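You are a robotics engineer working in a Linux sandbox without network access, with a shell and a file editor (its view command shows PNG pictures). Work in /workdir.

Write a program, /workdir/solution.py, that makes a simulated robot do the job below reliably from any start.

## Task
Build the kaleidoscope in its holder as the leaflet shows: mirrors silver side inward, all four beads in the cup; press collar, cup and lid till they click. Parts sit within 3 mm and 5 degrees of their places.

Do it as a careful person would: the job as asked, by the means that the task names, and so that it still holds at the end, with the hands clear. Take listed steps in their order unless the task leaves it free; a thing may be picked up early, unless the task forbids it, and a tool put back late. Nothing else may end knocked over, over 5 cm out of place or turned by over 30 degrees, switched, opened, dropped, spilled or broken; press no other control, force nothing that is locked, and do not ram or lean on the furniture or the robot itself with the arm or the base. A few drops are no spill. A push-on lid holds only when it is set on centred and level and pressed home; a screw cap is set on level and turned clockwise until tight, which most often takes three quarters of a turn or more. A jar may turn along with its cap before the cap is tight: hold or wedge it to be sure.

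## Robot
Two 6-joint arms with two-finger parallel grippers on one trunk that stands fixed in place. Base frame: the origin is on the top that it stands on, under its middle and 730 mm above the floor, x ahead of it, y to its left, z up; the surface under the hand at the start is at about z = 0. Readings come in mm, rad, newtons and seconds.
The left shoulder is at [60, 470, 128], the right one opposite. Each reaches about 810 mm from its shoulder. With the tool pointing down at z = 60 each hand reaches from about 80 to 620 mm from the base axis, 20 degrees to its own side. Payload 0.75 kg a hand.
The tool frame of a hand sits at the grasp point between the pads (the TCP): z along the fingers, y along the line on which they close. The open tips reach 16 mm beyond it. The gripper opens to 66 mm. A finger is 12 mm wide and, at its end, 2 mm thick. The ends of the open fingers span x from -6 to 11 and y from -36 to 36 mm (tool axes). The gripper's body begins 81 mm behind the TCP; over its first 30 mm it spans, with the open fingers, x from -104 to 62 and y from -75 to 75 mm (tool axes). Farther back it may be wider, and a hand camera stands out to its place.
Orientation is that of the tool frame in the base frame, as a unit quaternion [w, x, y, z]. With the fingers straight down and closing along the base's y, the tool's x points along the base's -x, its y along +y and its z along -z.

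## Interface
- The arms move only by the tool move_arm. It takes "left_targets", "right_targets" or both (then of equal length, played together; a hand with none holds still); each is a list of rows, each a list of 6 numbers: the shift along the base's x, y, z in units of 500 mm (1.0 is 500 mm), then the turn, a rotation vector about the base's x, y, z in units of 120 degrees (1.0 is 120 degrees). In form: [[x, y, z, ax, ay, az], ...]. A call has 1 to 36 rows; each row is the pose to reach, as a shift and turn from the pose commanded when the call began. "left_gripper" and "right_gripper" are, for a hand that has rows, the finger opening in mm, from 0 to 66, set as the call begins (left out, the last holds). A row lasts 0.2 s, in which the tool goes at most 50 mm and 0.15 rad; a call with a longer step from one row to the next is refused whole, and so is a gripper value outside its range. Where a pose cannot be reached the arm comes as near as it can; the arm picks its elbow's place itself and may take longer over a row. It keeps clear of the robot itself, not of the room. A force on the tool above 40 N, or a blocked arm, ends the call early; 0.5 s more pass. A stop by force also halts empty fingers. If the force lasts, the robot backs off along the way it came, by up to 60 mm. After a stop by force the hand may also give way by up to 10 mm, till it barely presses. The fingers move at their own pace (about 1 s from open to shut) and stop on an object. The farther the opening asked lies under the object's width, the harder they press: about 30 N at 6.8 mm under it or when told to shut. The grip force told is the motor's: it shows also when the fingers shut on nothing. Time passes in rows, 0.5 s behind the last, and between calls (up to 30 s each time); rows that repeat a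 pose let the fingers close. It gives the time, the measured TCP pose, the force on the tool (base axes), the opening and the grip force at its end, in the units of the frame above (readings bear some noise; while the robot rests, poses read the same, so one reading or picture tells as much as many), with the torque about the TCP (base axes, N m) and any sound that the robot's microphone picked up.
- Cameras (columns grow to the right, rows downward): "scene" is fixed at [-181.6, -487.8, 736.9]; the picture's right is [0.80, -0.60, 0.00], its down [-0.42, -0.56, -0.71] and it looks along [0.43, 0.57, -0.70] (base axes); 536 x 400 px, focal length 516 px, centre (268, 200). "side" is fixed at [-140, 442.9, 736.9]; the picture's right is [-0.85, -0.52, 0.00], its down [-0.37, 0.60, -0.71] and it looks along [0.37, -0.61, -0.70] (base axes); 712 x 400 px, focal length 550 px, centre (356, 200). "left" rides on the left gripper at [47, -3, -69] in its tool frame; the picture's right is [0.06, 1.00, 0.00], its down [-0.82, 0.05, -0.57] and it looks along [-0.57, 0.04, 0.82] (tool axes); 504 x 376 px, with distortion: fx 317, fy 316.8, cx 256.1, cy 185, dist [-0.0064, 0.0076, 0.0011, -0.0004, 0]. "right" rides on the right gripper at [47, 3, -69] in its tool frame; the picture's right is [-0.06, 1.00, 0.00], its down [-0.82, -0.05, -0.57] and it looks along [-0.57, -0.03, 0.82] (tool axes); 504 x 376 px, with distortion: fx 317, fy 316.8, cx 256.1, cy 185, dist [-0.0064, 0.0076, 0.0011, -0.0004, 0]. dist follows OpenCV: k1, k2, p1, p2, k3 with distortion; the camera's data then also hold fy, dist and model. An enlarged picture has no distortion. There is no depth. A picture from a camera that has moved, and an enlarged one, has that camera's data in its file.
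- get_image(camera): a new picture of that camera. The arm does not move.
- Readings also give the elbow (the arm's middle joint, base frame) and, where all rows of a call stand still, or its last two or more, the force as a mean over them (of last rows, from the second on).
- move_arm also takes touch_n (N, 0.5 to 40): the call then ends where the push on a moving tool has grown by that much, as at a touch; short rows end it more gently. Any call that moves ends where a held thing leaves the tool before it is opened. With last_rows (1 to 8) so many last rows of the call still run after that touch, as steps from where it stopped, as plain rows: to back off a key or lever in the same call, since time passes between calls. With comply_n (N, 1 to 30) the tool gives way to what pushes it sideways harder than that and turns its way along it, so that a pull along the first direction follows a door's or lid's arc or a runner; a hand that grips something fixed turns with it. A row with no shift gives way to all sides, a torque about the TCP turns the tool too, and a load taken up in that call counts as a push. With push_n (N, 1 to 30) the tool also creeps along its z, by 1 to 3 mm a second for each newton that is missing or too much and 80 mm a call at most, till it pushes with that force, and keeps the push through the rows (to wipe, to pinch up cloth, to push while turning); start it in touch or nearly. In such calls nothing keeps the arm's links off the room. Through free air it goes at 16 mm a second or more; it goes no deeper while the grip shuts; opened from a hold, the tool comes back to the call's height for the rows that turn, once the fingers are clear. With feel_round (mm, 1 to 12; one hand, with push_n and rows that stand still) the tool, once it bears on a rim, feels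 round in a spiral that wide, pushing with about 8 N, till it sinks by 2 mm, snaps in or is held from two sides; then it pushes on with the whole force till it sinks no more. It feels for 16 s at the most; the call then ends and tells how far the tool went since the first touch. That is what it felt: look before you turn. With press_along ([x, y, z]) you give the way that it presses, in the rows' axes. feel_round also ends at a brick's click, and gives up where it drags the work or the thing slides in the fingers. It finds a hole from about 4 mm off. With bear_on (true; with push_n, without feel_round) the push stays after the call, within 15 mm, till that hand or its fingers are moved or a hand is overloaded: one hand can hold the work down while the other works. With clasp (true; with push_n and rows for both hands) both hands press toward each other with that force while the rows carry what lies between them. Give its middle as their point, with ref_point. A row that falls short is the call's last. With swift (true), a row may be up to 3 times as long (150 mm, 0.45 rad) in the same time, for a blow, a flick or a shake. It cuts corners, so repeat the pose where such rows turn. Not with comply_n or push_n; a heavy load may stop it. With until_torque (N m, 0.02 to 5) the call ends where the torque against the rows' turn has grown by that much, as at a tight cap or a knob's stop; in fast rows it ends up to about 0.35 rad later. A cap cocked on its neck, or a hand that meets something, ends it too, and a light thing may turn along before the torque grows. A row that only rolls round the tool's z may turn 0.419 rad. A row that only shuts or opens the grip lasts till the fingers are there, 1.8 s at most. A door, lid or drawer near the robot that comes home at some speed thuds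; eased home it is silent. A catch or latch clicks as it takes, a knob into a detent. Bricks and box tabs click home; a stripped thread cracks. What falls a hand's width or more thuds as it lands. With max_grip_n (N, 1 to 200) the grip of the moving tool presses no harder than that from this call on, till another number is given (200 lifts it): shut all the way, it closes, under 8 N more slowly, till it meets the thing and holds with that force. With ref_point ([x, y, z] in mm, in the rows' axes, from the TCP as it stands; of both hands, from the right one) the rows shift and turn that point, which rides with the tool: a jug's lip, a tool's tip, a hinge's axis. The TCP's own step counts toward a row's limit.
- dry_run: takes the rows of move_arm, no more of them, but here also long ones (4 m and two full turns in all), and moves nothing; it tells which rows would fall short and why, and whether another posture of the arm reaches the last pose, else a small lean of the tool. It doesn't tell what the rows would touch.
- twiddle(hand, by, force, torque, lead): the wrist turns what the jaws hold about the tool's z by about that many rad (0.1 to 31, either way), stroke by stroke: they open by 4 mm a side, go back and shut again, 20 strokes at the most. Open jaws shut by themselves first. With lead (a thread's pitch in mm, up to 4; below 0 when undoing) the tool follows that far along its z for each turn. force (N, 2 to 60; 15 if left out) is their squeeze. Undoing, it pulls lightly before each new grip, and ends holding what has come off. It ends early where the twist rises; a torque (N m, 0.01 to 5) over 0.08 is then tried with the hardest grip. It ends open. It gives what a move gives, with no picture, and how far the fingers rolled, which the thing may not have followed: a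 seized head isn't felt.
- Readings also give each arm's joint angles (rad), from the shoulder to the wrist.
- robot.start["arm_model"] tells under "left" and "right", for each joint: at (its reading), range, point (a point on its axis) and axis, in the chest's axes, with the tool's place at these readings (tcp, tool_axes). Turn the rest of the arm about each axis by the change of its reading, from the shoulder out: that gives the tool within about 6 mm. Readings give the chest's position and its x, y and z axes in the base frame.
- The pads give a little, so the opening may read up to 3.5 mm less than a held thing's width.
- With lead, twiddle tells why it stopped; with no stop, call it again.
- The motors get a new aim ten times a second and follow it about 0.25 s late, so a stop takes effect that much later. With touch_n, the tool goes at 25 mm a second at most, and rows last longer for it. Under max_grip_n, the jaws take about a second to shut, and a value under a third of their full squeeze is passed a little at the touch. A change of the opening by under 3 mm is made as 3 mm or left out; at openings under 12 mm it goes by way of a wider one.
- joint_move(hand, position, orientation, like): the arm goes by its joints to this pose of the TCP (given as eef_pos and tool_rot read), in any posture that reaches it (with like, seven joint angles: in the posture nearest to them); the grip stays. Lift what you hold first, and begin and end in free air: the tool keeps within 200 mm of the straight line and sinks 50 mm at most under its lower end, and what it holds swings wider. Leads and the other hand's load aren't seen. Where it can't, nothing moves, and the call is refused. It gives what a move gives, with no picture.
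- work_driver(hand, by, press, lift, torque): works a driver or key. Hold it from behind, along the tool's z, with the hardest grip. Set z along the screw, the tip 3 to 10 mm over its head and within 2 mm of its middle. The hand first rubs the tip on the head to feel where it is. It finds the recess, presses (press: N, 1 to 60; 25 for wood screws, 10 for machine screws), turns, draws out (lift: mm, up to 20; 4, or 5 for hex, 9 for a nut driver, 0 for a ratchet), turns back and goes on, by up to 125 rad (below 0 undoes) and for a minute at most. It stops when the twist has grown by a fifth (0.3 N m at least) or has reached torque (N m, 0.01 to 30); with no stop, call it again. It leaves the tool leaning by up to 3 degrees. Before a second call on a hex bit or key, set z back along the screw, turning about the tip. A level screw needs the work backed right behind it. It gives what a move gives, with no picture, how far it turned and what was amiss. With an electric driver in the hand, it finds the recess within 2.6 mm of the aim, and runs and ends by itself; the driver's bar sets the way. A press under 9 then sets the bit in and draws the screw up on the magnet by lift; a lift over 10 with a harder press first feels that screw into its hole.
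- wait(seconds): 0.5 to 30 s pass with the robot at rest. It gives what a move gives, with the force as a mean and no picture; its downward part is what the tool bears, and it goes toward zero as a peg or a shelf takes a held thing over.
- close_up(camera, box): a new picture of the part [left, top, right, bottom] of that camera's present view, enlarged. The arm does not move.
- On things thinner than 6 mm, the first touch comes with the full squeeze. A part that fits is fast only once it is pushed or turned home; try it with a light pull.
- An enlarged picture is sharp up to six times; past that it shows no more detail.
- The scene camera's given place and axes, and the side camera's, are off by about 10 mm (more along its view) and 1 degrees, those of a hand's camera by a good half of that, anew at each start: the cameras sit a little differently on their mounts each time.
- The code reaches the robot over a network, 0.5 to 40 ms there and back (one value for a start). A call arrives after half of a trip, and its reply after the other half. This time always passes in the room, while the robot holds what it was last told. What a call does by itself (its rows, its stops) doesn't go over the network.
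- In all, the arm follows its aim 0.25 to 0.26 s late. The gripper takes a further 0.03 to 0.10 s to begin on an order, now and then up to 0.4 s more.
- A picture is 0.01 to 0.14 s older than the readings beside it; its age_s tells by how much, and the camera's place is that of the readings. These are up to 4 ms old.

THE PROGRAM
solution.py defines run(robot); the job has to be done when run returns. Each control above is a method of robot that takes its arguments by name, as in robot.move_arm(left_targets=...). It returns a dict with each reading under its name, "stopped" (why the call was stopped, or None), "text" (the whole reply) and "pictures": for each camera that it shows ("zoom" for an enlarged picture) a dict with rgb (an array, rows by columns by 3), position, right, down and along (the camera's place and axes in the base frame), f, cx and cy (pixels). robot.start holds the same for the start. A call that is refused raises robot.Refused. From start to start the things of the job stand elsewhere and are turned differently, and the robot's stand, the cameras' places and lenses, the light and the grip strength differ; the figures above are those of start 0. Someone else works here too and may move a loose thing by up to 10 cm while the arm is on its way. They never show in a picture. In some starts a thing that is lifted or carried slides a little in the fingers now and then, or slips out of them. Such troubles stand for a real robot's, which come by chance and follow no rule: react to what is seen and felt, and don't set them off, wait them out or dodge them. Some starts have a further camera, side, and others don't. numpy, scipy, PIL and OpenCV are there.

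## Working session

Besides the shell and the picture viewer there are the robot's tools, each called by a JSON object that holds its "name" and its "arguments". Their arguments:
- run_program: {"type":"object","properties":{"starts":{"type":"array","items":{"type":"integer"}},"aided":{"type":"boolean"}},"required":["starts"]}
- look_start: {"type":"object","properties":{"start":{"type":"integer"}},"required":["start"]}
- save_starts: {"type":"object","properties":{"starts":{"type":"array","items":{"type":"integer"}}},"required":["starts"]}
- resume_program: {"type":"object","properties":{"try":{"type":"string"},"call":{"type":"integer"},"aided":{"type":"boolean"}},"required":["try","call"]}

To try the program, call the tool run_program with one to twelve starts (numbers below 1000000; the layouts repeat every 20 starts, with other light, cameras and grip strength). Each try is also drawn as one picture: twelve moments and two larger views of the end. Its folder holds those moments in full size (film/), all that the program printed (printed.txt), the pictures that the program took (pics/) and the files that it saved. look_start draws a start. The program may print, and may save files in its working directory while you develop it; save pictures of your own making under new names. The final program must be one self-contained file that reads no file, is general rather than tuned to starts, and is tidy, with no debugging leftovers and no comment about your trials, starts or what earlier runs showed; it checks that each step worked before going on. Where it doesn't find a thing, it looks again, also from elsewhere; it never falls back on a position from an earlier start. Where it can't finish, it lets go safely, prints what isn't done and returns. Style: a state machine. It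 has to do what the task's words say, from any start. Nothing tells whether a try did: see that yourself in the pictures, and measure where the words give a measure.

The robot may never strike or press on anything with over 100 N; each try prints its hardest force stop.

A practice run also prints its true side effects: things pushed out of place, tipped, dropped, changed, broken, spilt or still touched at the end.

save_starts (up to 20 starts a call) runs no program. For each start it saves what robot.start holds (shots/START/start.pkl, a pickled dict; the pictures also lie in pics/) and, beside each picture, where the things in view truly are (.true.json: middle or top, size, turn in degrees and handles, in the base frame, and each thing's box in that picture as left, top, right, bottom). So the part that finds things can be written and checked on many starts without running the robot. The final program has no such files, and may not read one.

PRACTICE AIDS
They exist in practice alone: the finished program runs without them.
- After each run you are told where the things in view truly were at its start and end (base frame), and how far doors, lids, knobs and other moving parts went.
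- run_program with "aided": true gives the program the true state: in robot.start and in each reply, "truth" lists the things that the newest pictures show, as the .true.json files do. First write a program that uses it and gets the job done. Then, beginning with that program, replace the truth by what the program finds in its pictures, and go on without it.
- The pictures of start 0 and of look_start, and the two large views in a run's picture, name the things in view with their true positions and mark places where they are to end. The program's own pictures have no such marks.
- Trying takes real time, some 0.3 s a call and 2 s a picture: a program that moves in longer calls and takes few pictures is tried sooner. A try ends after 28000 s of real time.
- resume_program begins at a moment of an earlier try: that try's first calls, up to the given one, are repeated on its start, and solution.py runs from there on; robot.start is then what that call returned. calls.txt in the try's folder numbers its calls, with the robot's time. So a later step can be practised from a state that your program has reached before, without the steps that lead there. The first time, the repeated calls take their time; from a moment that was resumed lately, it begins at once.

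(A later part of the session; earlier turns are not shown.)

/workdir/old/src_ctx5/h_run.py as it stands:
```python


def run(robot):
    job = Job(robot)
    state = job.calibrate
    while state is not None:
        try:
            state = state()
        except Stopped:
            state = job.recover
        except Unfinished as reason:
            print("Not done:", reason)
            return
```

```bash
cd /workdir && wc -l src/*.py && cat src/g_job.py src/h_run.py
```

```text
   85 src/a_geometry.py
  246 src/b_edges.py
  131 src/c_kit.py
  322 src/d_arm.py
  235 src/e_parts.py
  124 src/f_plan.py
  424 src/g_job.py
   15 src/h_run.py
 1582 total


# ---------------------------------------------------------------- the job

SLOT_OFFSET, MIRROR_SEAT, COLLAR_SEAT, CUP_SEAT, LID_SEAT = 11.8, 16.0, 94.0, 120.0, 141.0
CUP_FLOOR, CUP_RIM, BEAD_CIRCLE = CUP_SEAT + 3.9, CUP_SEAT + CUP.height, 12.6
MOUTHS = {"mirror": TUBE_TOP, "collar": TUBE_TOP, "cup": COLLAR_SEAT + COLLAR.height, "bead": CUP_RIM, "lid": CUP_RIM}
PUSH_OPENINGS = {"collar": 44, "cup": 35, "lid": 0}
MOST_TRIES, MOST_MISHAPS = 12, 15

# Views of the left arm, mirrored for the right: the spot looked at, distance, yaw and slant in degrees.
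SURVEY = [((-10, 50), 330, -90, 22), ((30, 110), 330, -150, 20), ((-10, 170), 300, -80, 8),
          ((-60, 120), 330, -20, 15), ((-20, 130), 320, 45, 22)]
# Places of the fingertips for a look at the top of the tube, in tip axes.
CHECK_SPOTS = [(12, 0, -38), (-5, 30, -38), (35, -20, -38)]
WATCHED = 150 * Z


class Unfinished(Exception):
    pass


def bead_spot(beads):
    """Where to let a bead go: by the cup's wall, clear of those in it and leaving room for more."""
    spots = BEAD_CIRCLE * heading(np.arange(0, 360, 10) * DEG)
    room = np.min([np.linalg.norm((spots - bead[:3, 3])[:, :2], axis=1) for bead in beads] + [np.full(len(spots), 99)], 0)
    return pose(spots[np.abs(room - 18.5).argmin()] + (CUP_RIM - 2) * Z)


def in_cup(foot):
    return foot[2] > TUBE_TOP and np.hypot(*foot[:2]) < 18


def park_pose(arm):
    return arm.true.base() @ pose((270, 390 * arm.side, 230), DOWN)


def watch_pose(arm, seat):
    """A pose from which the hand's camera sees both a face and an edge of a mirror over this seat."""
    bearings = arm.side * np.arange(50, 101, 10) * DEG
    bearing = max(bearings, key=lambda angle: abs(heading(angle) @ seat[:3, 0] * (heading(angle) @ seat[:3, 1])))
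    turn = rot(Z * (bearing + np.pi)) @ rot(Y * -7 * DEG) @ DOWN
    return pose(WATCHED + 330 * heading(bearing) + 170 * Z - turn @ arm.mount[:3, 3], turn)


class Job:
    """The state machine: each state does one step, checks it, and returns the state that follows."""

    def __init__(self, robot):
        self.robot = robot
        self.arms = [Arm(robot, hand) for hand in ("left", "right")]
        self.parts = [Part(f"mirror {k + 1}", MIRROR, pose(rotation=rot(Z * k * 120 * DEG)) @ pose((SLOT_OFFSET, 0, MIRROR_SEAT)),
                           pose(stand)) for k, stand in enumerate(STANDS)]
        self.parts += [Part("collar", COLLAR, pose(COLLAR_SEAT * Z)), Part("cup", CUP, pose(CUP_SEAT * Z))]
        self.parts += [Part(f"{colour} bead", BEAD, bead_spot([]), colour=colour) for colour in BEAD_COLOURS]
        self.parts += [Part("lid", LID, pose(LID_SEAT * Z))]
        self.arm, self.idle = self.arms
        self.part = self.grasp = self.held = None
        self.views, self.mishaps = [], 0

    def others(self):
        return [part for part in self.parts if part is not self.part]

    def count_try(self):
        self.part.tries += 1
        if self.part.tries > MOST_TRIES:
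            raise Unfinished(f"the {self.part.name} could not be built in")

    # ---- getting about

    def top(self):
        """The height of the tallest thing that stands on the table."""
        return max([TUBE_TOP] + [part.top() for part in self.parts if part.place is not None])

    def cruise(self, kind=None):
        return self.top() + (GRIPS["mirror"][0] + 18 if kind is MIRROR else 40)

    def lift_clear(self, arm, step=25):
        height = self.cruise(self.part.kind if self.held is not None and arm is self.arm else None)
        arm.rise_to(height, step)
        return height

    def travel(self, arm, target):
        """Goes up, across above everything, and down to the target."""
        if np.all(np.abs(gap(target, arm.tip())) < (8, 8, 8, 0.05, 0.05, 0.05)):
            return
        height = self.lift_clear(arm)
        joints = arm.posture_for(shifted(target, Z * max(0, height - target[2, 3])))
        if joints is None:
            raise Stopped("out of reach")
        arm.sweep_to(joints)
        if target[2, 3] < height:
            arm.line_to(target, step=20)

    def use(self, arm, station=park_pose):
        """Makes this the working arm, and sends the other to its station."""
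        self.arm, self.idle = sorted(self.arms, key=lambda other: other is not arm)
        self.travel(self.idle, station(self.idle))

    # ---- looking

    def look(self, arm, *close_up):
        view = arm.picture(*close_up)
        if self.held is not None:
            hide(view, self.part.kind, self.arm.tip() @ self.held)
        arm.learn_from(view, any(part.built for part in self.parts if part.kind is COLLAR))
        arm.place_view(view)
        return view

    def survey(self, look):
        """Views of the table from the working arm's side."""
        arm, views = self.arm, []
        for (x, y), distance, yaw, slant in SURVEY:
            turn = rot(Z * arm.side * yaw * DEG) @ rot(Y * (35 - slant) * DEG) @ DOWN
            camera = pose(rotation=turn) @ arm.mount
            target = pose((x, arm.side * y, BOARD_TOP) - camera[:3, 2] * distance - camera[:3, 3], turn)
            if arm.posture_for(target) is not None:
                self.travel(arm, target)
                views.append(look(arm))
        return views

    def find(self, part, views):
        """Looks for a loose part all over the table."""
        if part.kind is BEAD:
            return find_bead(part.colour, views, (0, BOARD_TOP), on_table)
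        if part.kind is MIRROR:
            return fit_mirror(views, pose(STANDS[self.parts.index(part)]))
        taken = [(other.middle(), other.kind.radius) for other in self.parts
                 if other is not part and other.place is not None and other.kind in (COLLAR, LID, CUP)]
        return find_round(part.kind, views, taken + [(np.zeros(3), HOLDER_RADIUS)])

    def find_again(self, part, views):
        """Looks for a loose part close to where it was."""
        if part.kind is BEAD:
            return find_bead(part.colour, views, (0, BOARD_TOP),
                             lambda foot: on_table(foot) and np.linalg.norm(foot - part.place[:3, 3]) < 25)
        if part.kind is MIRROR:
            return fit_mirror(views, part.place)
        return fit_round(part.kind, views, part.middle())[0]

    def find_held(self, watched):
        """Finds how the part lies between the fingers. A mirror is seen edge on, so the idle hand looks too."""
        arm, kind = self.arm, self.part.kind
        views = [self.look(arm)]
        if kind is BEAD or (kind is MIRROR and not watched):
            return self.held
        if kind is MIRROR:
            views.append(self.look(self.idle, WATCHED, 170))
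        views = [copy.copy(view) for view in views]
        for view in views:
            view.pose = inv(arm.tip()) @ (centred_on_tube(view) if kind is MIRROR else view.pose)
        held = fit_held(kind, views, self.held)
        return self.held if held is None else held

    def find_seated(self, part, view):
        """Looks for a part on its seat."""
        if part.kind is BEAD:
            return find_bead(part.colour, [view], (CUP_FLOOR, CUP_FLOOR + 10), in_cup)
        if part.kind is MIRROR:
            return fit_mirror([view, self.look(self.idle, TUBE_TOP * Z, 120)], part.seat)
        fit = fit_pose(part.kind.edges, [view], part.seat, weights(2, 2 * DEG), (10, 5, 3), part.kind.contrast)
        return fit.pose if fit.share > 0.45 else None

    def holding(self):
        """Whether the opening of the shut fingers fits the part."""
        kind = self.part.kind
        return self.arm.opening > 0.5 if kind is MIRROR else abs(self.arm.opening + 1.5 - 2 * kind.radius) < 4

    # ---- where the hand has to be

    def over_part(self, rise):
        """The grasp's pose, drawn back till the fingertips are that far over the part's top."""
        part = self.part
        return shifted(self.grasp.pick, part.place[:3, 2] * (part.kind.height - GRIPS[part.kind.name][0] + rise))

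    def seated_tip(self, height):
        """The tip's pose with the part's foot at that height over its seat, turned as planned."""
        part = self.part
        now = self.grasp.put @ self.held
        turn = part.seat[:3, :3] if part.kind is MIRROR else swing(now[:3, 2], Z) @ now[:3, :3]
        aside = 0.9 * heading(2.4 * part.misses) if part.misses > 1 else 0
        return pose((*part.seat[:2, 3], height) + aside * np.ones(3), turn) @ inv(self.held)

    def foot_height(self):
        return carry(self.arm.tip(), self.held[:3, 3])[2]

    # ---- states

    def calibrate(self):
        """Finds the kit, and learns both arms' true poses from views of it."""
        for arm in self.arms:
            arm.sweep_to(arm.posture_for(park_pose(arm)))
            arm.anchor()
        kit = search_kit(View(self.robot.get_image(camera="scene")["pictures"]["scene"])).pose
        for arm in self.arms:
            arm.true = TrueArm(arm.chain, inv(pose(kit[:3, 3] * (1, 1, 0), rot(Z * rotvec(kit[:3, :3])[2]))))
        for arm in self.arms[::-1]:
            self.use(arm)
            views = self.survey(Arm.picture)
            arm.mount = fit_mount(views, arm.opening, arm.mount)[0]
            for view in views:
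                arm.place_view(view)
                arm.learn_from(view)
            for view in views:
                arm.place_view(view)
            if len(arm.true.seen) < 3:
                raise Unfinished(f"the {arm.hand} hand's camera does not find the kit")
            self.views += views
        return self.find_parts

    def find_parts(self):
        for kind in (COLLAR, LID, CUP, BEAD, MIRROR):
            for part in self.parts:
                if part.kind is kind and not part.built:
                    part.place = self.find(part, self.views)
        return self.choose

    def look_around(self):
        """Takes new views of the whole table."""
        self.views = []
        for arm in (self.arm, self.idle):
            self.use(arm)
            self.lift_clear(arm)
            arm.grip(66)
            self.views += self.survey(self.look)
        for part in self.parts:
            if not part.built:
                part.place = None
        return self.find_parts

    def choose(self):
        """Takes up the next part of the leaflet, and chooses the arm and the grasp for it."""
        self.part = part = next((part for part in self.parts if not part.built), None)
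        if part is None:
            return self.finish
        self.count_try()
        if part.place is None:
            return self.look_around
        if part.kind is BEAD:
            part.seat = bead_spot([other.place for other in self.parts if other.kind is BEAD and other.built])
        self.grasp = choose_grasp(part, self.others(), self.arms, self.cruise(part.kind))
        if self.grasp is None:
            raise Unfinished(f"the {part.name} cannot be reached")
        if part.kind is MIRROR:
            self.use(self.grasp.arm, lambda idle: watch_pose(idle, part.seat))
            self.look(self.idle)
        else:
            self.use(self.grasp.arm)
        return self.approach

    def approach(self):
        """Comes down toward the part in two stages, and finds it anew at each."""
        arm, part = self.arm, self.part
        self.lift_clear(arm)
        arm.grip(self.grasp.opening)
        self.travel(arm, self.over_part(60))
        for rise in (60, 14):
            if rise < 60:
                arm.line_to(self.over_part(rise))
            view = self.look(arm)
            place = self.find_again(part, [view])
            if place is None:
                part.place = self.find(part, [view])
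                return self.choose
            hold = inv(part.place) @ self.grasp.pick
            turn = place[:3, :3] if part.kind is MIRROR else swing(part.place[:3, 2], place[:3, 2]) @ part.place[:3, :3]
            moved = np.linalg.norm(place[:3, 3] - part.place[:3, 3]) + 50 * angle_between(place[:3, 2], part.place[:3, 2])
            part.place = pose(place[:3, 3], turn)
            if moved > 8:
                return self.choose
            self.grasp = self.grasp._replace(pick=part.place @ hold)
        return self.take

    def take(self):
        """Lowers the fingers round the part, shuts them and lifts it."""
        arm, part, pick = self.arm, self.part, self.grasp.pick
        way = -part.place[:3, 2]
        arm.line_to(self.over_part(5))
        arm.settle(pick, np.zeros(3), way, 0.8)
        arm.line_to(shifted(pick, -2 * way), step=6)
        arm.settle(pick, np.zeros(3), way, 0.8, rounds=4)
        for _ in range(3):
            short = (pick[:3, 3] - arm.tip()[:3, 3]) @ way
            if short > 1.2:
                arm.line_to(shifted(arm.tip(), short * way))
        if (pick[:3, 3] - arm.tip()[:3, 3]) @ way < 3.5:
            arm.grip(0)
            if self.holding():
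                self.held, part.place = inv(arm.tip()) @ part.place, None
                self.held[1, 3] = 0
                arm.line_to(shifted(arm.tip(), -way * (35 if part.kind is MIRROR else 15)), step=8)
                return self.carry_over
            arm.grip(self.grasp.opening)
        arm.line_to(self.over_part(30))
        return self.look_around

    def carry_over(self):
        """Lifts the part clear, sees how it is held, and carries it over the tube."""
        arm, part = self.arm, self.part
        height = self.lift_clear(arm)
        self.held = self.find_held(watched=False)
        put = choose_put(arm, part, inv(self.held), height, 0.45)
        if put is not None:
            self.grasp = self.grasp._replace(put=put)
        self.travel(arm, self.seated_tip(self.top() + 14))
        return self.aim

    def aim(self):
        """Lines the part up just over its mouth."""
        arm, mouth = self.arm, MOUTHS[self.part.kind.name]
        for height in (mouth + 8, mouth + 4):
            self.held = self.find_held(watched=True)
            if not self.holding():
                raise Stopped("the part is gone")
            if height > mouth + 4:
                arm.settle(self.seated_tip(height), self.held[:3, 3], Z, 1.0, rounds=5)
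            arm.line_to(self.seated_tip(height), step=6)
            arm.settle(self.seated_tip(height), self.held[:3, 3], Z, 0.5, rounds=8)
        if self.part.kind is BEAD:
            arm.line_to(self.seated_tip(self.part.seat[2, 3]))
            return self.release
        return self.insert

    def insert(self):
        """Lowers the part into its mouth; if it is held up on the way, lifts it to aim anew."""
        arm, part = self.arm, self.part
        mouth = MOUTHS[part.kind.name]
        arm.clicked = False
        heights = [mouth - 7]
        if part.kind is MIRROR:
            heights += [65, max(MIRROR_SEAT + 1, TUBE_TOP + 3 - self.seated_tip(0)[2, 3])]
        for height in heights:
            arm.line_to(self.seated_tip(height), step=4 if height > 80 else 8)
            if self.foot_height() > height + (4 if height > 80 else 7):
                arm.rise_to(self.seated_tip(mouth + 14)[2, 3], step=8)
                part.misses += 1
                self.count_try()
                return self.aim
        return self.release if part.kind is MIRROR else self.press

    def press(self):
        """Presses the part home while holding it."""
        self.arm.press_down(self.seated_tip(self.part.seat[2, 3] - 6)[2, 3])
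        self.part.clicked = self.arm.clicked
        return self.release

    def release(self):
        arm, part = self.arm, self.part
        arm.grip({"mirror": 9, "bead": 22}.get(part.kind.name, 66))
        self.held, part.place = None, None if part.kind is BEAD else part.seat
        self.lift_clear(arm, step=10)
        return self.check

    def check(self):
        """Sees that the part sits where it should; of beads, that all put in so far are in the cup."""
        arm, part, turn = self.arm, self.part, self.grasp.put[:3, :3]
        part.place = None if part.kind is BEAD else part.seat
        top = self.top()
        unseen = [other for other in self.parts if other is part or (other.built and other.kind is part.kind is BEAD)]
        for spot in CHECK_SPOTS:
            target = pose(top * Z + turn @ spot, turn)
            if unseen and arm.posture_for(target) is not None:
                self.travel(arm, target)
                arm.grip(66)
                view = self.look(arm)
                for other in list(unseen):
                    place = self.find_seated(other, view)
                    if place is not None:
                        other.place, other.built = place, True
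                        unseen.remove(other)
        for other in unseen:
            other.place, other.built = None, False
        if part.built and part.kind.name in PUSH_OPENINGS and not part.clicked:
            return self.push_home
        return self.choose

    def push_home(self):
        """Presses a part that lies on its seat with the fingertips, till it clicks."""
        arm, part = self.arm, self.part
        self.count_try()
        target = pose((0, 0, part.top() + 5), self.grasp.put[:3, :3])
        arm.grip(PUSH_OPENINGS[part.kind.name])
        arm.line_to(target, step=8)
        arm.settle(target, np.zeros(3), Z, 0.6)
        arm.clicked = False
        arm.line_to(shifted(target, -8 * Z), step=4)
        arm.press_down(part.seat[2, 3] + part.kind.height - 14)
        part.clicked = arm.clicked or part.pushed
        part.pushed = True
        arm.rise_to(self.top() + 14, step=8)
        return self.check

    def recover(self):
        """After a move that ended early: gets into free air, and sees whether the part is still held."""
        self.mishaps += 1
        if self.mishaps > MOST_MISHAPS:
            raise Unfinished("the arms were stopped too often")
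        for arm in self.arms:
            arm.relax()
        if not self.views:
            return self.calibrate
        if self.held is not None and self.holding():
            return self.carry_over
        if self.held is None:
            return self.look_around
        self.held = None
        self.lift_clear(self.arm)
        return self.check

    def give_up(self):
        """Puts a part that is still held back where it was taken."""
        self.part, part = None, self.part
        if self.held is not None and self.grasp is not None:
            self.part = part
            self.travel(self.arm, shifted(self.grasp.pick, 40 * Z))
            self.arm.line_to(shifted(self.grasp.pick, Z), step=6)
            self.arm.grip(self.grasp.opening)
            self.held = None
        return self.finish

    def finish(self):
        for arm in (self.arm, self.idle):
            self.travel(arm, park_pose(arm))
        return None


def run(robot):
    job = Job(robot)
    state, ending = job.calibrate, False
    while state is not None:
        try:
            state = state()
        except (Stopped, robot.Refused):
            state = None if ending else job.recover
        except Unfinished as reason:
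            print("Giving up:", reason)
            state, ending = job.give_up, True
    left = [part.name for part in job.parts if not part.built]
    print("Not done: " + ", ".join(left) if left else "The kaleidoscope is built.")
```

```bash
cd /workdir && cat src/d_arm.py src/f_plan.py
```

```text
# ---------------------------------------------------------------- one arm

JOINTS = [0, 1, 3, 4, 5, 6]
FRICTION_BAND = np.array([2.0, 10.5, 6.5, 2.8, 4.0, 3.5]) * 1e-3
SAG_PER_LEVER = np.array([0, -35, -28, 0, 0, 0]) * 1e-6
ELBOW_LIMIT = 535.0
PRESS_FORCES = (9, 14, 18, 22, 26, 30)


class Stopped(Exception):
    """A move ended early, or could not be made."""


class Chain:
    """The arm as its motors read it, in the base frame."""

    def __init__(self, start, hand):
        model = start["arm_model"][hand]
        chest = pose(start["chest position"], np.array(start["chest axes"]).T)
        self.home = np.array(model["at"])[JOINTS]
        self.limits = np.array(model["range"])[JOINTS]
        self.points = carry(chest, np.array(model["point"])[JOINTS])
        self.axes = unit(np.array(model["axis"])[JOINTS] @ chest[:3, :3].T)
        self.tool = chest @ pose(model["tcp"], Rotation.from_matrix(np.array(model["tool_axes"]).T).as_matrix())

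    def forward(self, joints, end=np.eye(4)):
        """The pose of a frame fixed to the tool, and its slope with the joints."""
        link, axes, points = np.eye(4), np.empty((6, 3)), np.empty((6, 3))
        for j, (axis, point) in enumerate(zip(self.axes, self.points)):
            axes[j], points[j] = link[:3, :3] @ axis, link[:3, :3] @ point + link[:3, 3]
            turn = rot(axis * (joints[j] - self.home[j]))
            link = link @ pose(point - turn @ point, turn)
        place = link @ self.tool @ end
        return place, np.r_[np.cross(axes, place[:3, 3] - points).T, axes.T]

    def elbow(self, joints):
        point = self.points[2]
        for j in (1, 0):
            point = self.points[j] + rot(self.axes[j] * (joints[j] - self.home[j])) @ (point - self.points[j])
        return point


def solve_joints(forward, target, joints):
    """Newton's method; None where the target is out of reach."""
    scale = np.array([1, 1, 1, 200, 200, 200.0])
    for _ in range(40):
        place, slope = forward(joints)
        miss, slope = gap(target, place) * scale, slope * scale[:, None]
        if np.abs(miss).max() < 0.02:
            return joints
        step = np.linalg.solve(slope.T @ slope + 4 * np.eye(6), slope.T @ miss)
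        joints = joints + step * min(1, 0.5 / np.abs(step).max())
    return None


class TrueArm:
    """Where the fingertips truly are in kit axes, learnt from pictures.

    The terms are the stand's pose, the tip's pose on the wrist, and each joint's offset, sag and
    gain. What they leave over is taken as a smooth function of the joints.
    """

    SPREAD = np.r_[[20] * 3, np.array([1, 1, 4]) * DEG, [1.5] * 3, [0.4 * DEG] * 3,
                   [2.5 * DEG] * 6, [0.7 * DEG] * 6, [0.4 * DEG] * 6]
    REST = np.r_[[0.4] * 3, [0.12 * DEG] * 3] ** 2
    NOISE = np.r_[[0.12] * 3, [0.04 * DEG] * 3] ** 2
    REST_RANGE = np.array([0.25, 0.25, 0.4, 0.3, 0.4, 1.0])

    def __init__(self, chain, stand):
        self.chain, self.stand = chain, stand
        self.terms = np.zeros(30)
        self.seen, self.rest = [], np.zeros((0, 6))

    def base(self):
        return nudged(self.stand, self.terms[:6])

    def by_terms(self, joints):
        """The tip's pose, and its slopes with the joints and with the terms."""
        _, _, offset, sag, gain = self.terms.reshape(5, 6)
        lever, travel = self.chain.forward(joints)[1][2] / 300, joints - self.chain.home
        base = self.base()
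        place, slope = self.chain.forward(joints + offset + sag * lever + gain * travel, nudged(TIP, self.terms[6:12]))
        place, slope = base @ place, np.kron(np.eye(2), base[:3, :3]) @ slope
        by_stand = np.eye(6)
        by_stand[:3, 3:] = np.cross(np.eye(3), place[:3, 3] - base[:3, 3]).T
        return place, slope, np.c_[by_stand, np.kron(np.eye(2), place[:3, :3]), slope, slope * lever, slope * travel]

    def elbow(self, joints):
        return carry(self.base(), self.chain.elbow(joints + self.terms[12:18]))

    def likeness(self, joints):
        known = np.array([seen[0] for seen in self.seen]).reshape(-1, 6)
        return np.exp(-0.5 * np.sum(((known - joints) / self.REST_RANGE) ** 2, 1))

    def forward(self, joints):
        place, slope, _ = self.by_terms(joints)
        return nudged(place, self.likeness(joints) @ self.rest), slope

    def learn(self, joints, place, info):
        spread = np.linalg.inv(info + weights(30, 0.1)) + np.diag(self.NOISE)
        self.seen = self.seen[:8] + self.seen[8:][-50:] + [(joints, place, spread)]
        together = np.kron([self.likeness(seen[0]) for seen in self.seen], np.diag(self.REST))
        for k, seen in enumerate(self.seen):
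            together[6 * k:6 * k + 6, 6 * k:6 * k + 6] += seen[2]
        trust = np.linalg.inv(together)
        for _ in range(3 if len(self.seen) < 6 else 1):
            guesses = [self.by_terms(seen[0]) for seen in self.seen]
            miss = np.concatenate([gap(seen[1], guess[0]) for seen, guess in zip(self.seen, guesses)])
            slope = np.concatenate([guess[2] for guess in guesses])
            step = np.linalg.solve(slope.T @ trust @ slope + np.diag(self.SPREAD ** -2.0),
                                   slope.T @ trust @ miss - self.terms / self.SPREAD ** 2)
            self.terms = self.terms + step
        self.rest = (trust @ (miss - slope @ step)).reshape(-1, 6) * self.REST


class Arm:
    """Moves one hand to true poses of its fingertips, against the friction of the joints."""

    def __init__(self, robot, hand):
        self.robot, self.hand = robot, hand
        self.chain = Chain(robot.start, hand)
        self.side = np.sign(self.chain.points[0][1])
        self.true = TrueArm(self.chain, np.eye(4))
        self.clicked = False
        self.read(robot.start)
        self.command = self.chain.forward(self.joints)[0]
        self.lag = np.zeros(6)
        self.mount = inv(self.command @ TIP) @ View(robot.start["pictures"][hand]).pose

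    def read(self, reply):
        self.reply = reply
        joints = np.array(reply[self.hand + "_joint angles"])[JOINTS]
        place, slope = self.chain.forward(joints)
        miss = reply[self.hand + "_eef_pos"] - place[:3, 3]
        self.joints = joints + np.linalg.solve(slope[:3].T @ slope[:3] + 300.0 ** 2 * np.eye(6), slope[:3].T @ miss)
        self.opening = reply[self.hand + "_gripper_width"]
        self.clicked |= any(sound in str(reply.get("heard")) for sound in ("snap", "click"))

    def tip(self):
        return self.true.forward(self.joints)[0]

    def posture_for(self, target, least_bend=0.4):
        """Joints that put the tip there, with the elbow up and the wrist not flipped, or None."""
        local = inv(self.true.base()) @ target
        wrist = local[:3, 3] - 216 * local[:3, 2] - self.chain.points[0]
        out = self.chain.points[4] - self.chain.points[0]
        seed = np.array([0, 0.4, 1.2, 0, 1.55, 0])
        seed[0] = self.chain.home[0] + self.chain.axes[0][2] * np.angle(complex(*wrist[:2]) / complex(*out[:2]))
        place, slope = self.chain.forward(seed)
        seed[5] = np.clip(Rotation.from_matrix(place[:3, :3].T @ local[:3, :3]).as_euler("ZYX")[0]
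                          * np.sign(slope[3:, 5] @ place[:3, 2]), -3, 3)
        joints = solve_joints(self.true.forward, target, seed)
        if joints is None:
            return None
        joints[5] = (joints[5] + np.pi) % (2 * np.pi) - np.pi
        inside = np.all(joints > self.chain.limits[:, 0] + 0.08) and np.all(joints < self.chain.limits[:, 1] - 0.08)
        bent = joints[2] > least_bend and joints[4] > 0.25
        return joints if inside and bent and self.true.elbow(joints)[1] < ELBOW_LIMIT else None

    def send(self, places, hold=1, **options):
        """Plays commanded poses of the TCP, split into calls."""
        dense, last = [], self.command
        for place in places:
            step = gap(place, last)
            count = int(max(np.linalg.norm(step[:3]) / 45, np.linalg.norm(step[3:]) / 0.14)) + 1
            dense += [nudged(last, step * k / count) for k in range(1, count + 1)]
            last = place
        dense += [last] * hold
        while dense:
            steps = [gap(place, self.command) for place in dense[:36]]
            count = next((k for k, step in enumerate(steps) if np.linalg.norm(step[3:]) > 2), len(steps))
            rows = [(step / np.repeat([500, 120 * DEG], 3)).tolist() for step in steps[:count]]
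            reply = self.robot.move_arm(**{self.hand + "_targets": rows}, **options)
            self.command, dense = dense[count - 1], dense[count:]
            self.read(reply)
            if reply["stopped"]:
                self.command = self.chain.forward(self.joints)[0]
                raise Stopped(reply["stopped"])

    def relax(self):
        """Commands the pose where the arm is, so that it presses on nothing, as a whole pose."""
        self.command = self.chain.forward(self.joints - self.rest_offset(self.joints))[0]
        self.anchor()

    def anchor(self):
        """Gives the present command anew as a whole pose, so that later rows start from a known one."""
        turn = Rotation.from_matrix(self.command[:3, :3]).as_quat()
        self.read(self.robot.joint_move(hand=self.hand, position=self.command[:3, 3].tolist(),
                                        orientation=np.roll(turn, 1).tolist(), like=self.reply[self.hand + "_joint angles"]))

    def rest_offset(self, joints):
        """How far from their command the joints would rest without friction."""
        return self.lag + SAG_PER_LEVER * self.chain.forward(joints)[1][2]

    def commanded_joints(self):
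        joints = solve_joints(self.chain.forward, self.command, self.joints)
        return self.joints - self.rest_offset(self.joints) if joints is None else joints

    def follow(self, postures):
        """Goes through the postures, leading each joint by its friction."""
        places, last = [], self.joints
        lead, way, run = self.commanded_joints() + self.rest_offset(last) - last, np.zeros(6), np.zeros(6)
        for joints in postures:
            step = joints - last
            run = np.where(run * step < 0, 0, run) + step
            way = np.where(np.abs(run) > 0.3 * FRICTION_BAND, np.sign(run), way)
            lead = np.where(way != 0, way * FRICTION_BAND, lead.clip(-FRICTION_BAND, FRICTION_BAND))
            places.append(self.chain.forward(joints - self.rest_offset(joints) + lead)[0])
            last = joints
        self.send(places)
        self.lag += 0.35 * (self.joints - last).clip(-0.006, 0.006)

    def line_to(self, target, step=12.0):
        start = self.tip()
        whole = gap(target, start)
        count = int(max(np.linalg.norm(whole[:3]) / step, np.linalg.norm(whole[3:]) / 0.1)) + 1
        postures = [self.joints]
        for k in range(1, count + 1):
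            postures.append(solve_joints(self.true.forward, nudged(start, whole * k / count), postures[-1]))
            if postures[-1] is None:
                raise Stopped("out of reach")
        self.follow(postures[1:])

    def rise_to(self, height, step=12.0):
        """Goes straight up till the tip is seen to be that high."""
        for _ in range(3):
            if self.tip()[2, 3] > height - 3:
                return
            self.line_to(shifted(self.tip(), (height - self.tip()[2, 3]) * Z), step)
        if self.tip()[2, 3] < height - 6:
            raise Stopped("the hand does not come up")

    def sweep_to(self, goal):
        """Takes the tip straight to its place in that posture, while the joints turn evenly."""
        start, end = self.tip()[:3, 3], self.true.forward(goal)[0][:3, 3]
        count = int(max(np.linalg.norm(end - start) / 30, np.abs(goal - self.joints).max() / 0.13)) + 1
        postures = []
        for share in np.arange(1, count + 1) / count:
            joints = self.joints + share * (goal - self.joints)
            place = pose(start + share * (end - start), self.true.forward(joints)[0][:3, :3])
            straight = solve_joints(self.true.forward, place, joints)
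            postures.append(joints if straight is None or straight[2] < 0.4 else straight)
        self.follow(postures)

    def settle(self, target, point, way, tolerance, rounds=12):
        """Brings a point of the hand in line with its place in the target, by the waist and the wrist alone."""
        across = np.eye(3) - np.outer(way, way)
        for _ in range(rounds):
            place, slope = self.true.forward(self.joints)
            miss = across @ (carry(target, point) - carry(place, point))
            if np.linalg.norm(miss) < tolerance:
                return
            slope = across @ (slope[:3] + np.cross(slope[3:].T, place[:3, :3] @ point).T)
            step = np.zeros(6)
            step[[0, 4]] = np.linalg.lstsq(slope[:, [0, 4]], miss, rcond=None)[0]
            self.follow([self.joints + 0.8 * step.clip(-0.03, 0.03)])

    def grip(self, opening):
        self.send([self.command], hold=5, **{self.hand + "_gripper": float(opening)})

    def press_down(self, lowest):
        """Presses ever harder till something clicks or the tip sinks to that height, then eases off."""
        down = self.chain.forward(self.joints)[0][:3, :3] @ self.tip()[:3, :3].T @ -Z
        for force in PRESS_FORCES:
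            if self.clicked or self.tip()[2, 3] < lowest:
                break
            self.send([self.command], hold=7, push_n=force, press_along=down.tolist())
        self.relax()

    def picture(self, middle=None, size=None):
        """A view from the hand's camera; with a middle and a size in mm, a close-up of that spot."""
        camera = self.tip() @ self.mount
        if middle is None:
            view = View(self.robot.get_image(camera=self.hand)["pictures"][self.hand])
        else:
            whole = View(self.robot.start["pictures"][self.hand])
            whole.pose = camera
            shape = np.array([whole.width, whole.height], float)
            half = shape * np.clip(size * whole.f / carry(inv(camera), middle)[2] / whole.height, 1 / 6, 1) / 2
            centre = np.clip(whole.project(middle), half, shape - half)
            box = np.r_[centre - half, centre + half].round().tolist()
            view = View(self.robot.close_up(camera=self.hand, box=box)["pictures"]["zoom"])
        view.joints, view.opening = self.joints, self.opening
        self.place_view(view)
        return view

    def place_view(self, view, margin=0.7):
        """Gives a view of this hand its pose in kit axes, and masks the fingers in it."""
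        view.pose, view.free = self.mount, np.ones_like(view.free)
        for side in (-1, 1):
            corners = finger_corners(view.opening, side, 36, 62)
            corners += margin * np.array([[1, 0, 1], [1, 0, 1], [1, -side, 1], [0, -side, 0], [0, -side, 0]])
            outline = view.project(np.r_[corners, [corners[-1] + 150 * side * Y, corners[0] + 150 * side * Y]])
            cv2.fillPoly(view.free, [outline.round().astype(np.int32)], 0)
        view.pose = self.true.forward(view.joints)[0] @ self.mount

    def learn_from(self, view, capped=False):
        """Fits the kit in a view of this hand, and so corrects the view's pose and the arm's model."""
        def model(eye):
            return kit_edges(eye, capped)

        def attempt(camera, prior, reaches):
            view.pose = camera
            fit = fit_pose(model, [view], np.eye(4), prior, reaches)
            return fit, inv(fit.pose) @ camera

        expected, trained = view.pose, len(self.true.seen) >= 3
        tries = [attempt(expected, weights(3, 0.7 * DEG), (7, 3))] if trained else []
        if not trained or tries[0][0].share < 0.55:
            view.pose = expected
            aims = aim_candidates(model, np.eye(4), view, (3 if self.true.seen else 10) * DEG, 5 * DEG)
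            tries += [attempt(aim, weights(30, 5 * DEG), (14, 7, 3)) for aim in aims]
        fit, camera = max(tries, key=lambda item: item[0].found, default=(None, None))
        view.pose = expected
        if fit is None or fit.found < 60 or fit.share < 0.5:
            return None
        tip = camera @ inv(self.mount)
        self.true.learn(view.joints, tip, moved_weights(fit.info, tip[:3, 3]) / 0.6 ** 2)
        view.pose = self.true.forward(view.joints)[0] @ self.mount
        return fit


# ---------------------------------------------------------------- choosing a grasp

DOWN = np.diag([-1.0, 1.0, -1.0])
PLANNED_BEND = 0.6
Grasp = namedtuple("Grasp", "arm pick put opening")


class Part:
    """A thing to build in: where it lies now, if that is known, and where it is to sit."""

    def __init__(self, name, kind, seat, place=None, colour=None):
        self.name, self.kind, self.seat, self.place, self.colour = name, kind, seat, place, colour
        self.built = self.clicked = self.pushed = False
        self.tries = self.misses = 0

    def top(self):
        return self.place[2, 3] + self.kind.height

    def middle(self):
        return carry(self.place, Z * self.kind.height / 2)


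def box_points(low, high, step):
    spans = [np.linspace(a, b, int((b - a) / step) + 2) for a, b in zip(low, high)]
    return np.unique(np.stack(np.meshgrid(*spans), -1).reshape(-1, 3), axis=0)


# The rail, the two cameras and the wrist, in tip axes.
BODY_POINTS = np.concatenate([box_points((-32, -76, -127), (32, 76, -97), 12), box_points((-108, -26, -140), (-32, 26, -97), 13),
                              box_points((28, -24, -127), (62, 24, -80), 12), box_points((-45, -45, -230), (45, 45, -150), 30)])


def finger_points(opening):
    corners = np.array([finger_corners(opening, side, back, back)[[0, 4]]
                        for side in (-1, 1) for back in (0, 5, 10, 17, 25, 35, 47, 60, 75, 90)])
    front, rear = corners[:, 0], corners[:, 1]
    rear = np.c_[np.maximum(rear[:, 0], -30), rear[:, 1:]]
    return np.concatenate([front, rear, np.c_[front[:, 0], rear[:, 1:]], np.c_[rear[:, 0], front[:, 1:]],
                           np.c_[(front[:, 0] + rear[:, 0]) / 2, front[:, 1:]]])


def from_prism(aside, above):
    """The distance from an upright prism, given the distances beside and above it; below zero inside."""
    return np.hypot(aside.clip(0), above.clip(0)) + np.maximum(aside, above).clip(None, 0)


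def from_post(points, place, radius, top):
    local = carry(inv(place), points)
    return from_prism(np.hypot(local[:, 0], local[:, 1]) - radius, local[:, 2] - top)


def from_block(points, place, half):
    beyond = np.abs(carry(inv(place), points)) - half
    return from_prism(from_prism(beyond[:, 0], beyond[:, 1]), beyond[:, 2])


def from_floor(points):
    return np.minimum(points[:, 2], from_prism(off_board(points)[0], points[:, 2] - BOARD_TOP))


def clearance(tip, opening, parts, trunk):
    """How near the hand comes to the kit, the table, the leaflet, the trunk and these parts."""
    fingers, body = carry(tip, finger_points(opening)), carry(tip, BODY_POINTS)
    points = np.r_[fingers, body]
    gaps = [from_post(points, np.eye(4), TUBE_RADIUS, TUBE_TOP), from_post(points, np.eye(4), HOLDER_RADIUS, HOLDER_TOP),
            from_post(points, trunk, 50, 60), from_post(points, trunk, 25, 400), from_floor(body) - 5,
            (LEAFLET_FOOT + LEAFLET_LEAN * points[:, 2] - points[:, 0]) * 0.87 + 8]
    gaps += [from_block(points, pose(stand), STAND_HIGH) for stand in STANDS]
    for part in parts:
        if part.kind is MIRROR:
            gaps.append(from_block(points, part.place, MIRROR_HIGH + 4 * X))
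        elif part.place is not None:
            gaps.append(from_post(points, part.place, part.kind.radius, part.kind.height))
    return min(distances.min() for distances in gaps)


# For each kind: the height of the fingertips over its foot, and the opening before the grasp.
GRIPS = {"mirror": (85.0, 16.0), "collar": (17.0, 66.0), "cup": (15.0, 62.0), "lid": (2.5, 66.0), "bead": (3.0, 26.0)}


def holds(kind):
    """Poses of the fingertips in a part's axes, each with its pitch about the line on which they close."""
    height = GRIPS[kind.name][0]
    if kind is MIRROR:
        return [(pose(height * Z, rot(Z * side * np.pi / 2) @ DOWN), 0.0) for side in (-1, 1)]
    return [(pose((height + 4) * Z, rot(Z * yaw) @ rot(Y * pitch) @ DOWN) @ pose((4 - 4 * abs(np.sin(pitch))) * Z), pitch)
            for yaw in np.arange(0, 360, 10) * DEG for pitch in np.arange(-36, 37, 6) * DEG]


def choose_put(arm, part, hold, height, least_bend):
    """The easiest pose of the fingertips that sets the part on its seat from that height, or None."""
    choices = []
    for turn in [0.0] if part.kind is MIRROR else np.arange(0, 360, 15) * DEG:
        put = part.seat @ pose(rotation=rot(Z * turn)) @ hold
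        joints = arm.posture_for(pose((*put[:2, 3], height), put[:3, :3]), least_bend)
        if joints is not None and arm.posture_for(put) is not None:
            choices.append((0.3 * abs(joints[5]) + 2 * abs(np.sin(joints[5])) + 3 * abs(joints[3]) - 2 * min(joints[2], 1.1), put))
    return min(choices, key=lambda choice: choice[0], default=(0, None))[1]


def choose_grasp(part, others, arms, height, reaching=None):
    """The grasp with most room and least lean that an arm can make and carry to the seat at that height."""
    opening, trunk = GRIPS[part.kind.name][1], arms[0].true.base()
    ranked = []
    for hold, pitch in holds(part.kind):
        pick = part.place @ hold
        lean = angle_between(pick[:3, 2], -Z)
        if lean < 40 * DEG:
            room = min(clearance(shifted(pick, part.place[:3, 2] * rise), opening, others, trunk) for rise in (0, 35))
            worth = min(room, 7) + 0.15 * min(room, 16) - 2 * lean - 5 * abs(pitch)
            for arm in arms:
                reach = np.linalg.norm(carry(arm.true.base(), arm.chain.points[0]) - pick[:3, 3])
                stay = 0 if reaching is None else 3 * (arm is not reaching.arm) + np.linalg.norm(gap(pick, reaching.pick)[3:])
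                ranked.append((worth - 0.01 * reach - stay, room, arm, hold, pick))
    for _, room, arm, hold, pick in sorted(ranked, key=lambda item: -item[0]):
        over = pick[:3, 3] + part.place[:3, 2] * 70
        postures = (arm.posture_for(pose(spot, pick[:3, :3]), PLANNED_BEND) for spot in (pick[:3, 3], (*over[:2], height)))
        if room > -2 and all(joints is not None and abs(joints[5]) < 2.75 for joints in postures):
            put = choose_put(arm, part, hold, height, PLANNED_BEND)
            if put is not None:
                return Grasp(arm, pick, put, opening)
    return None
```

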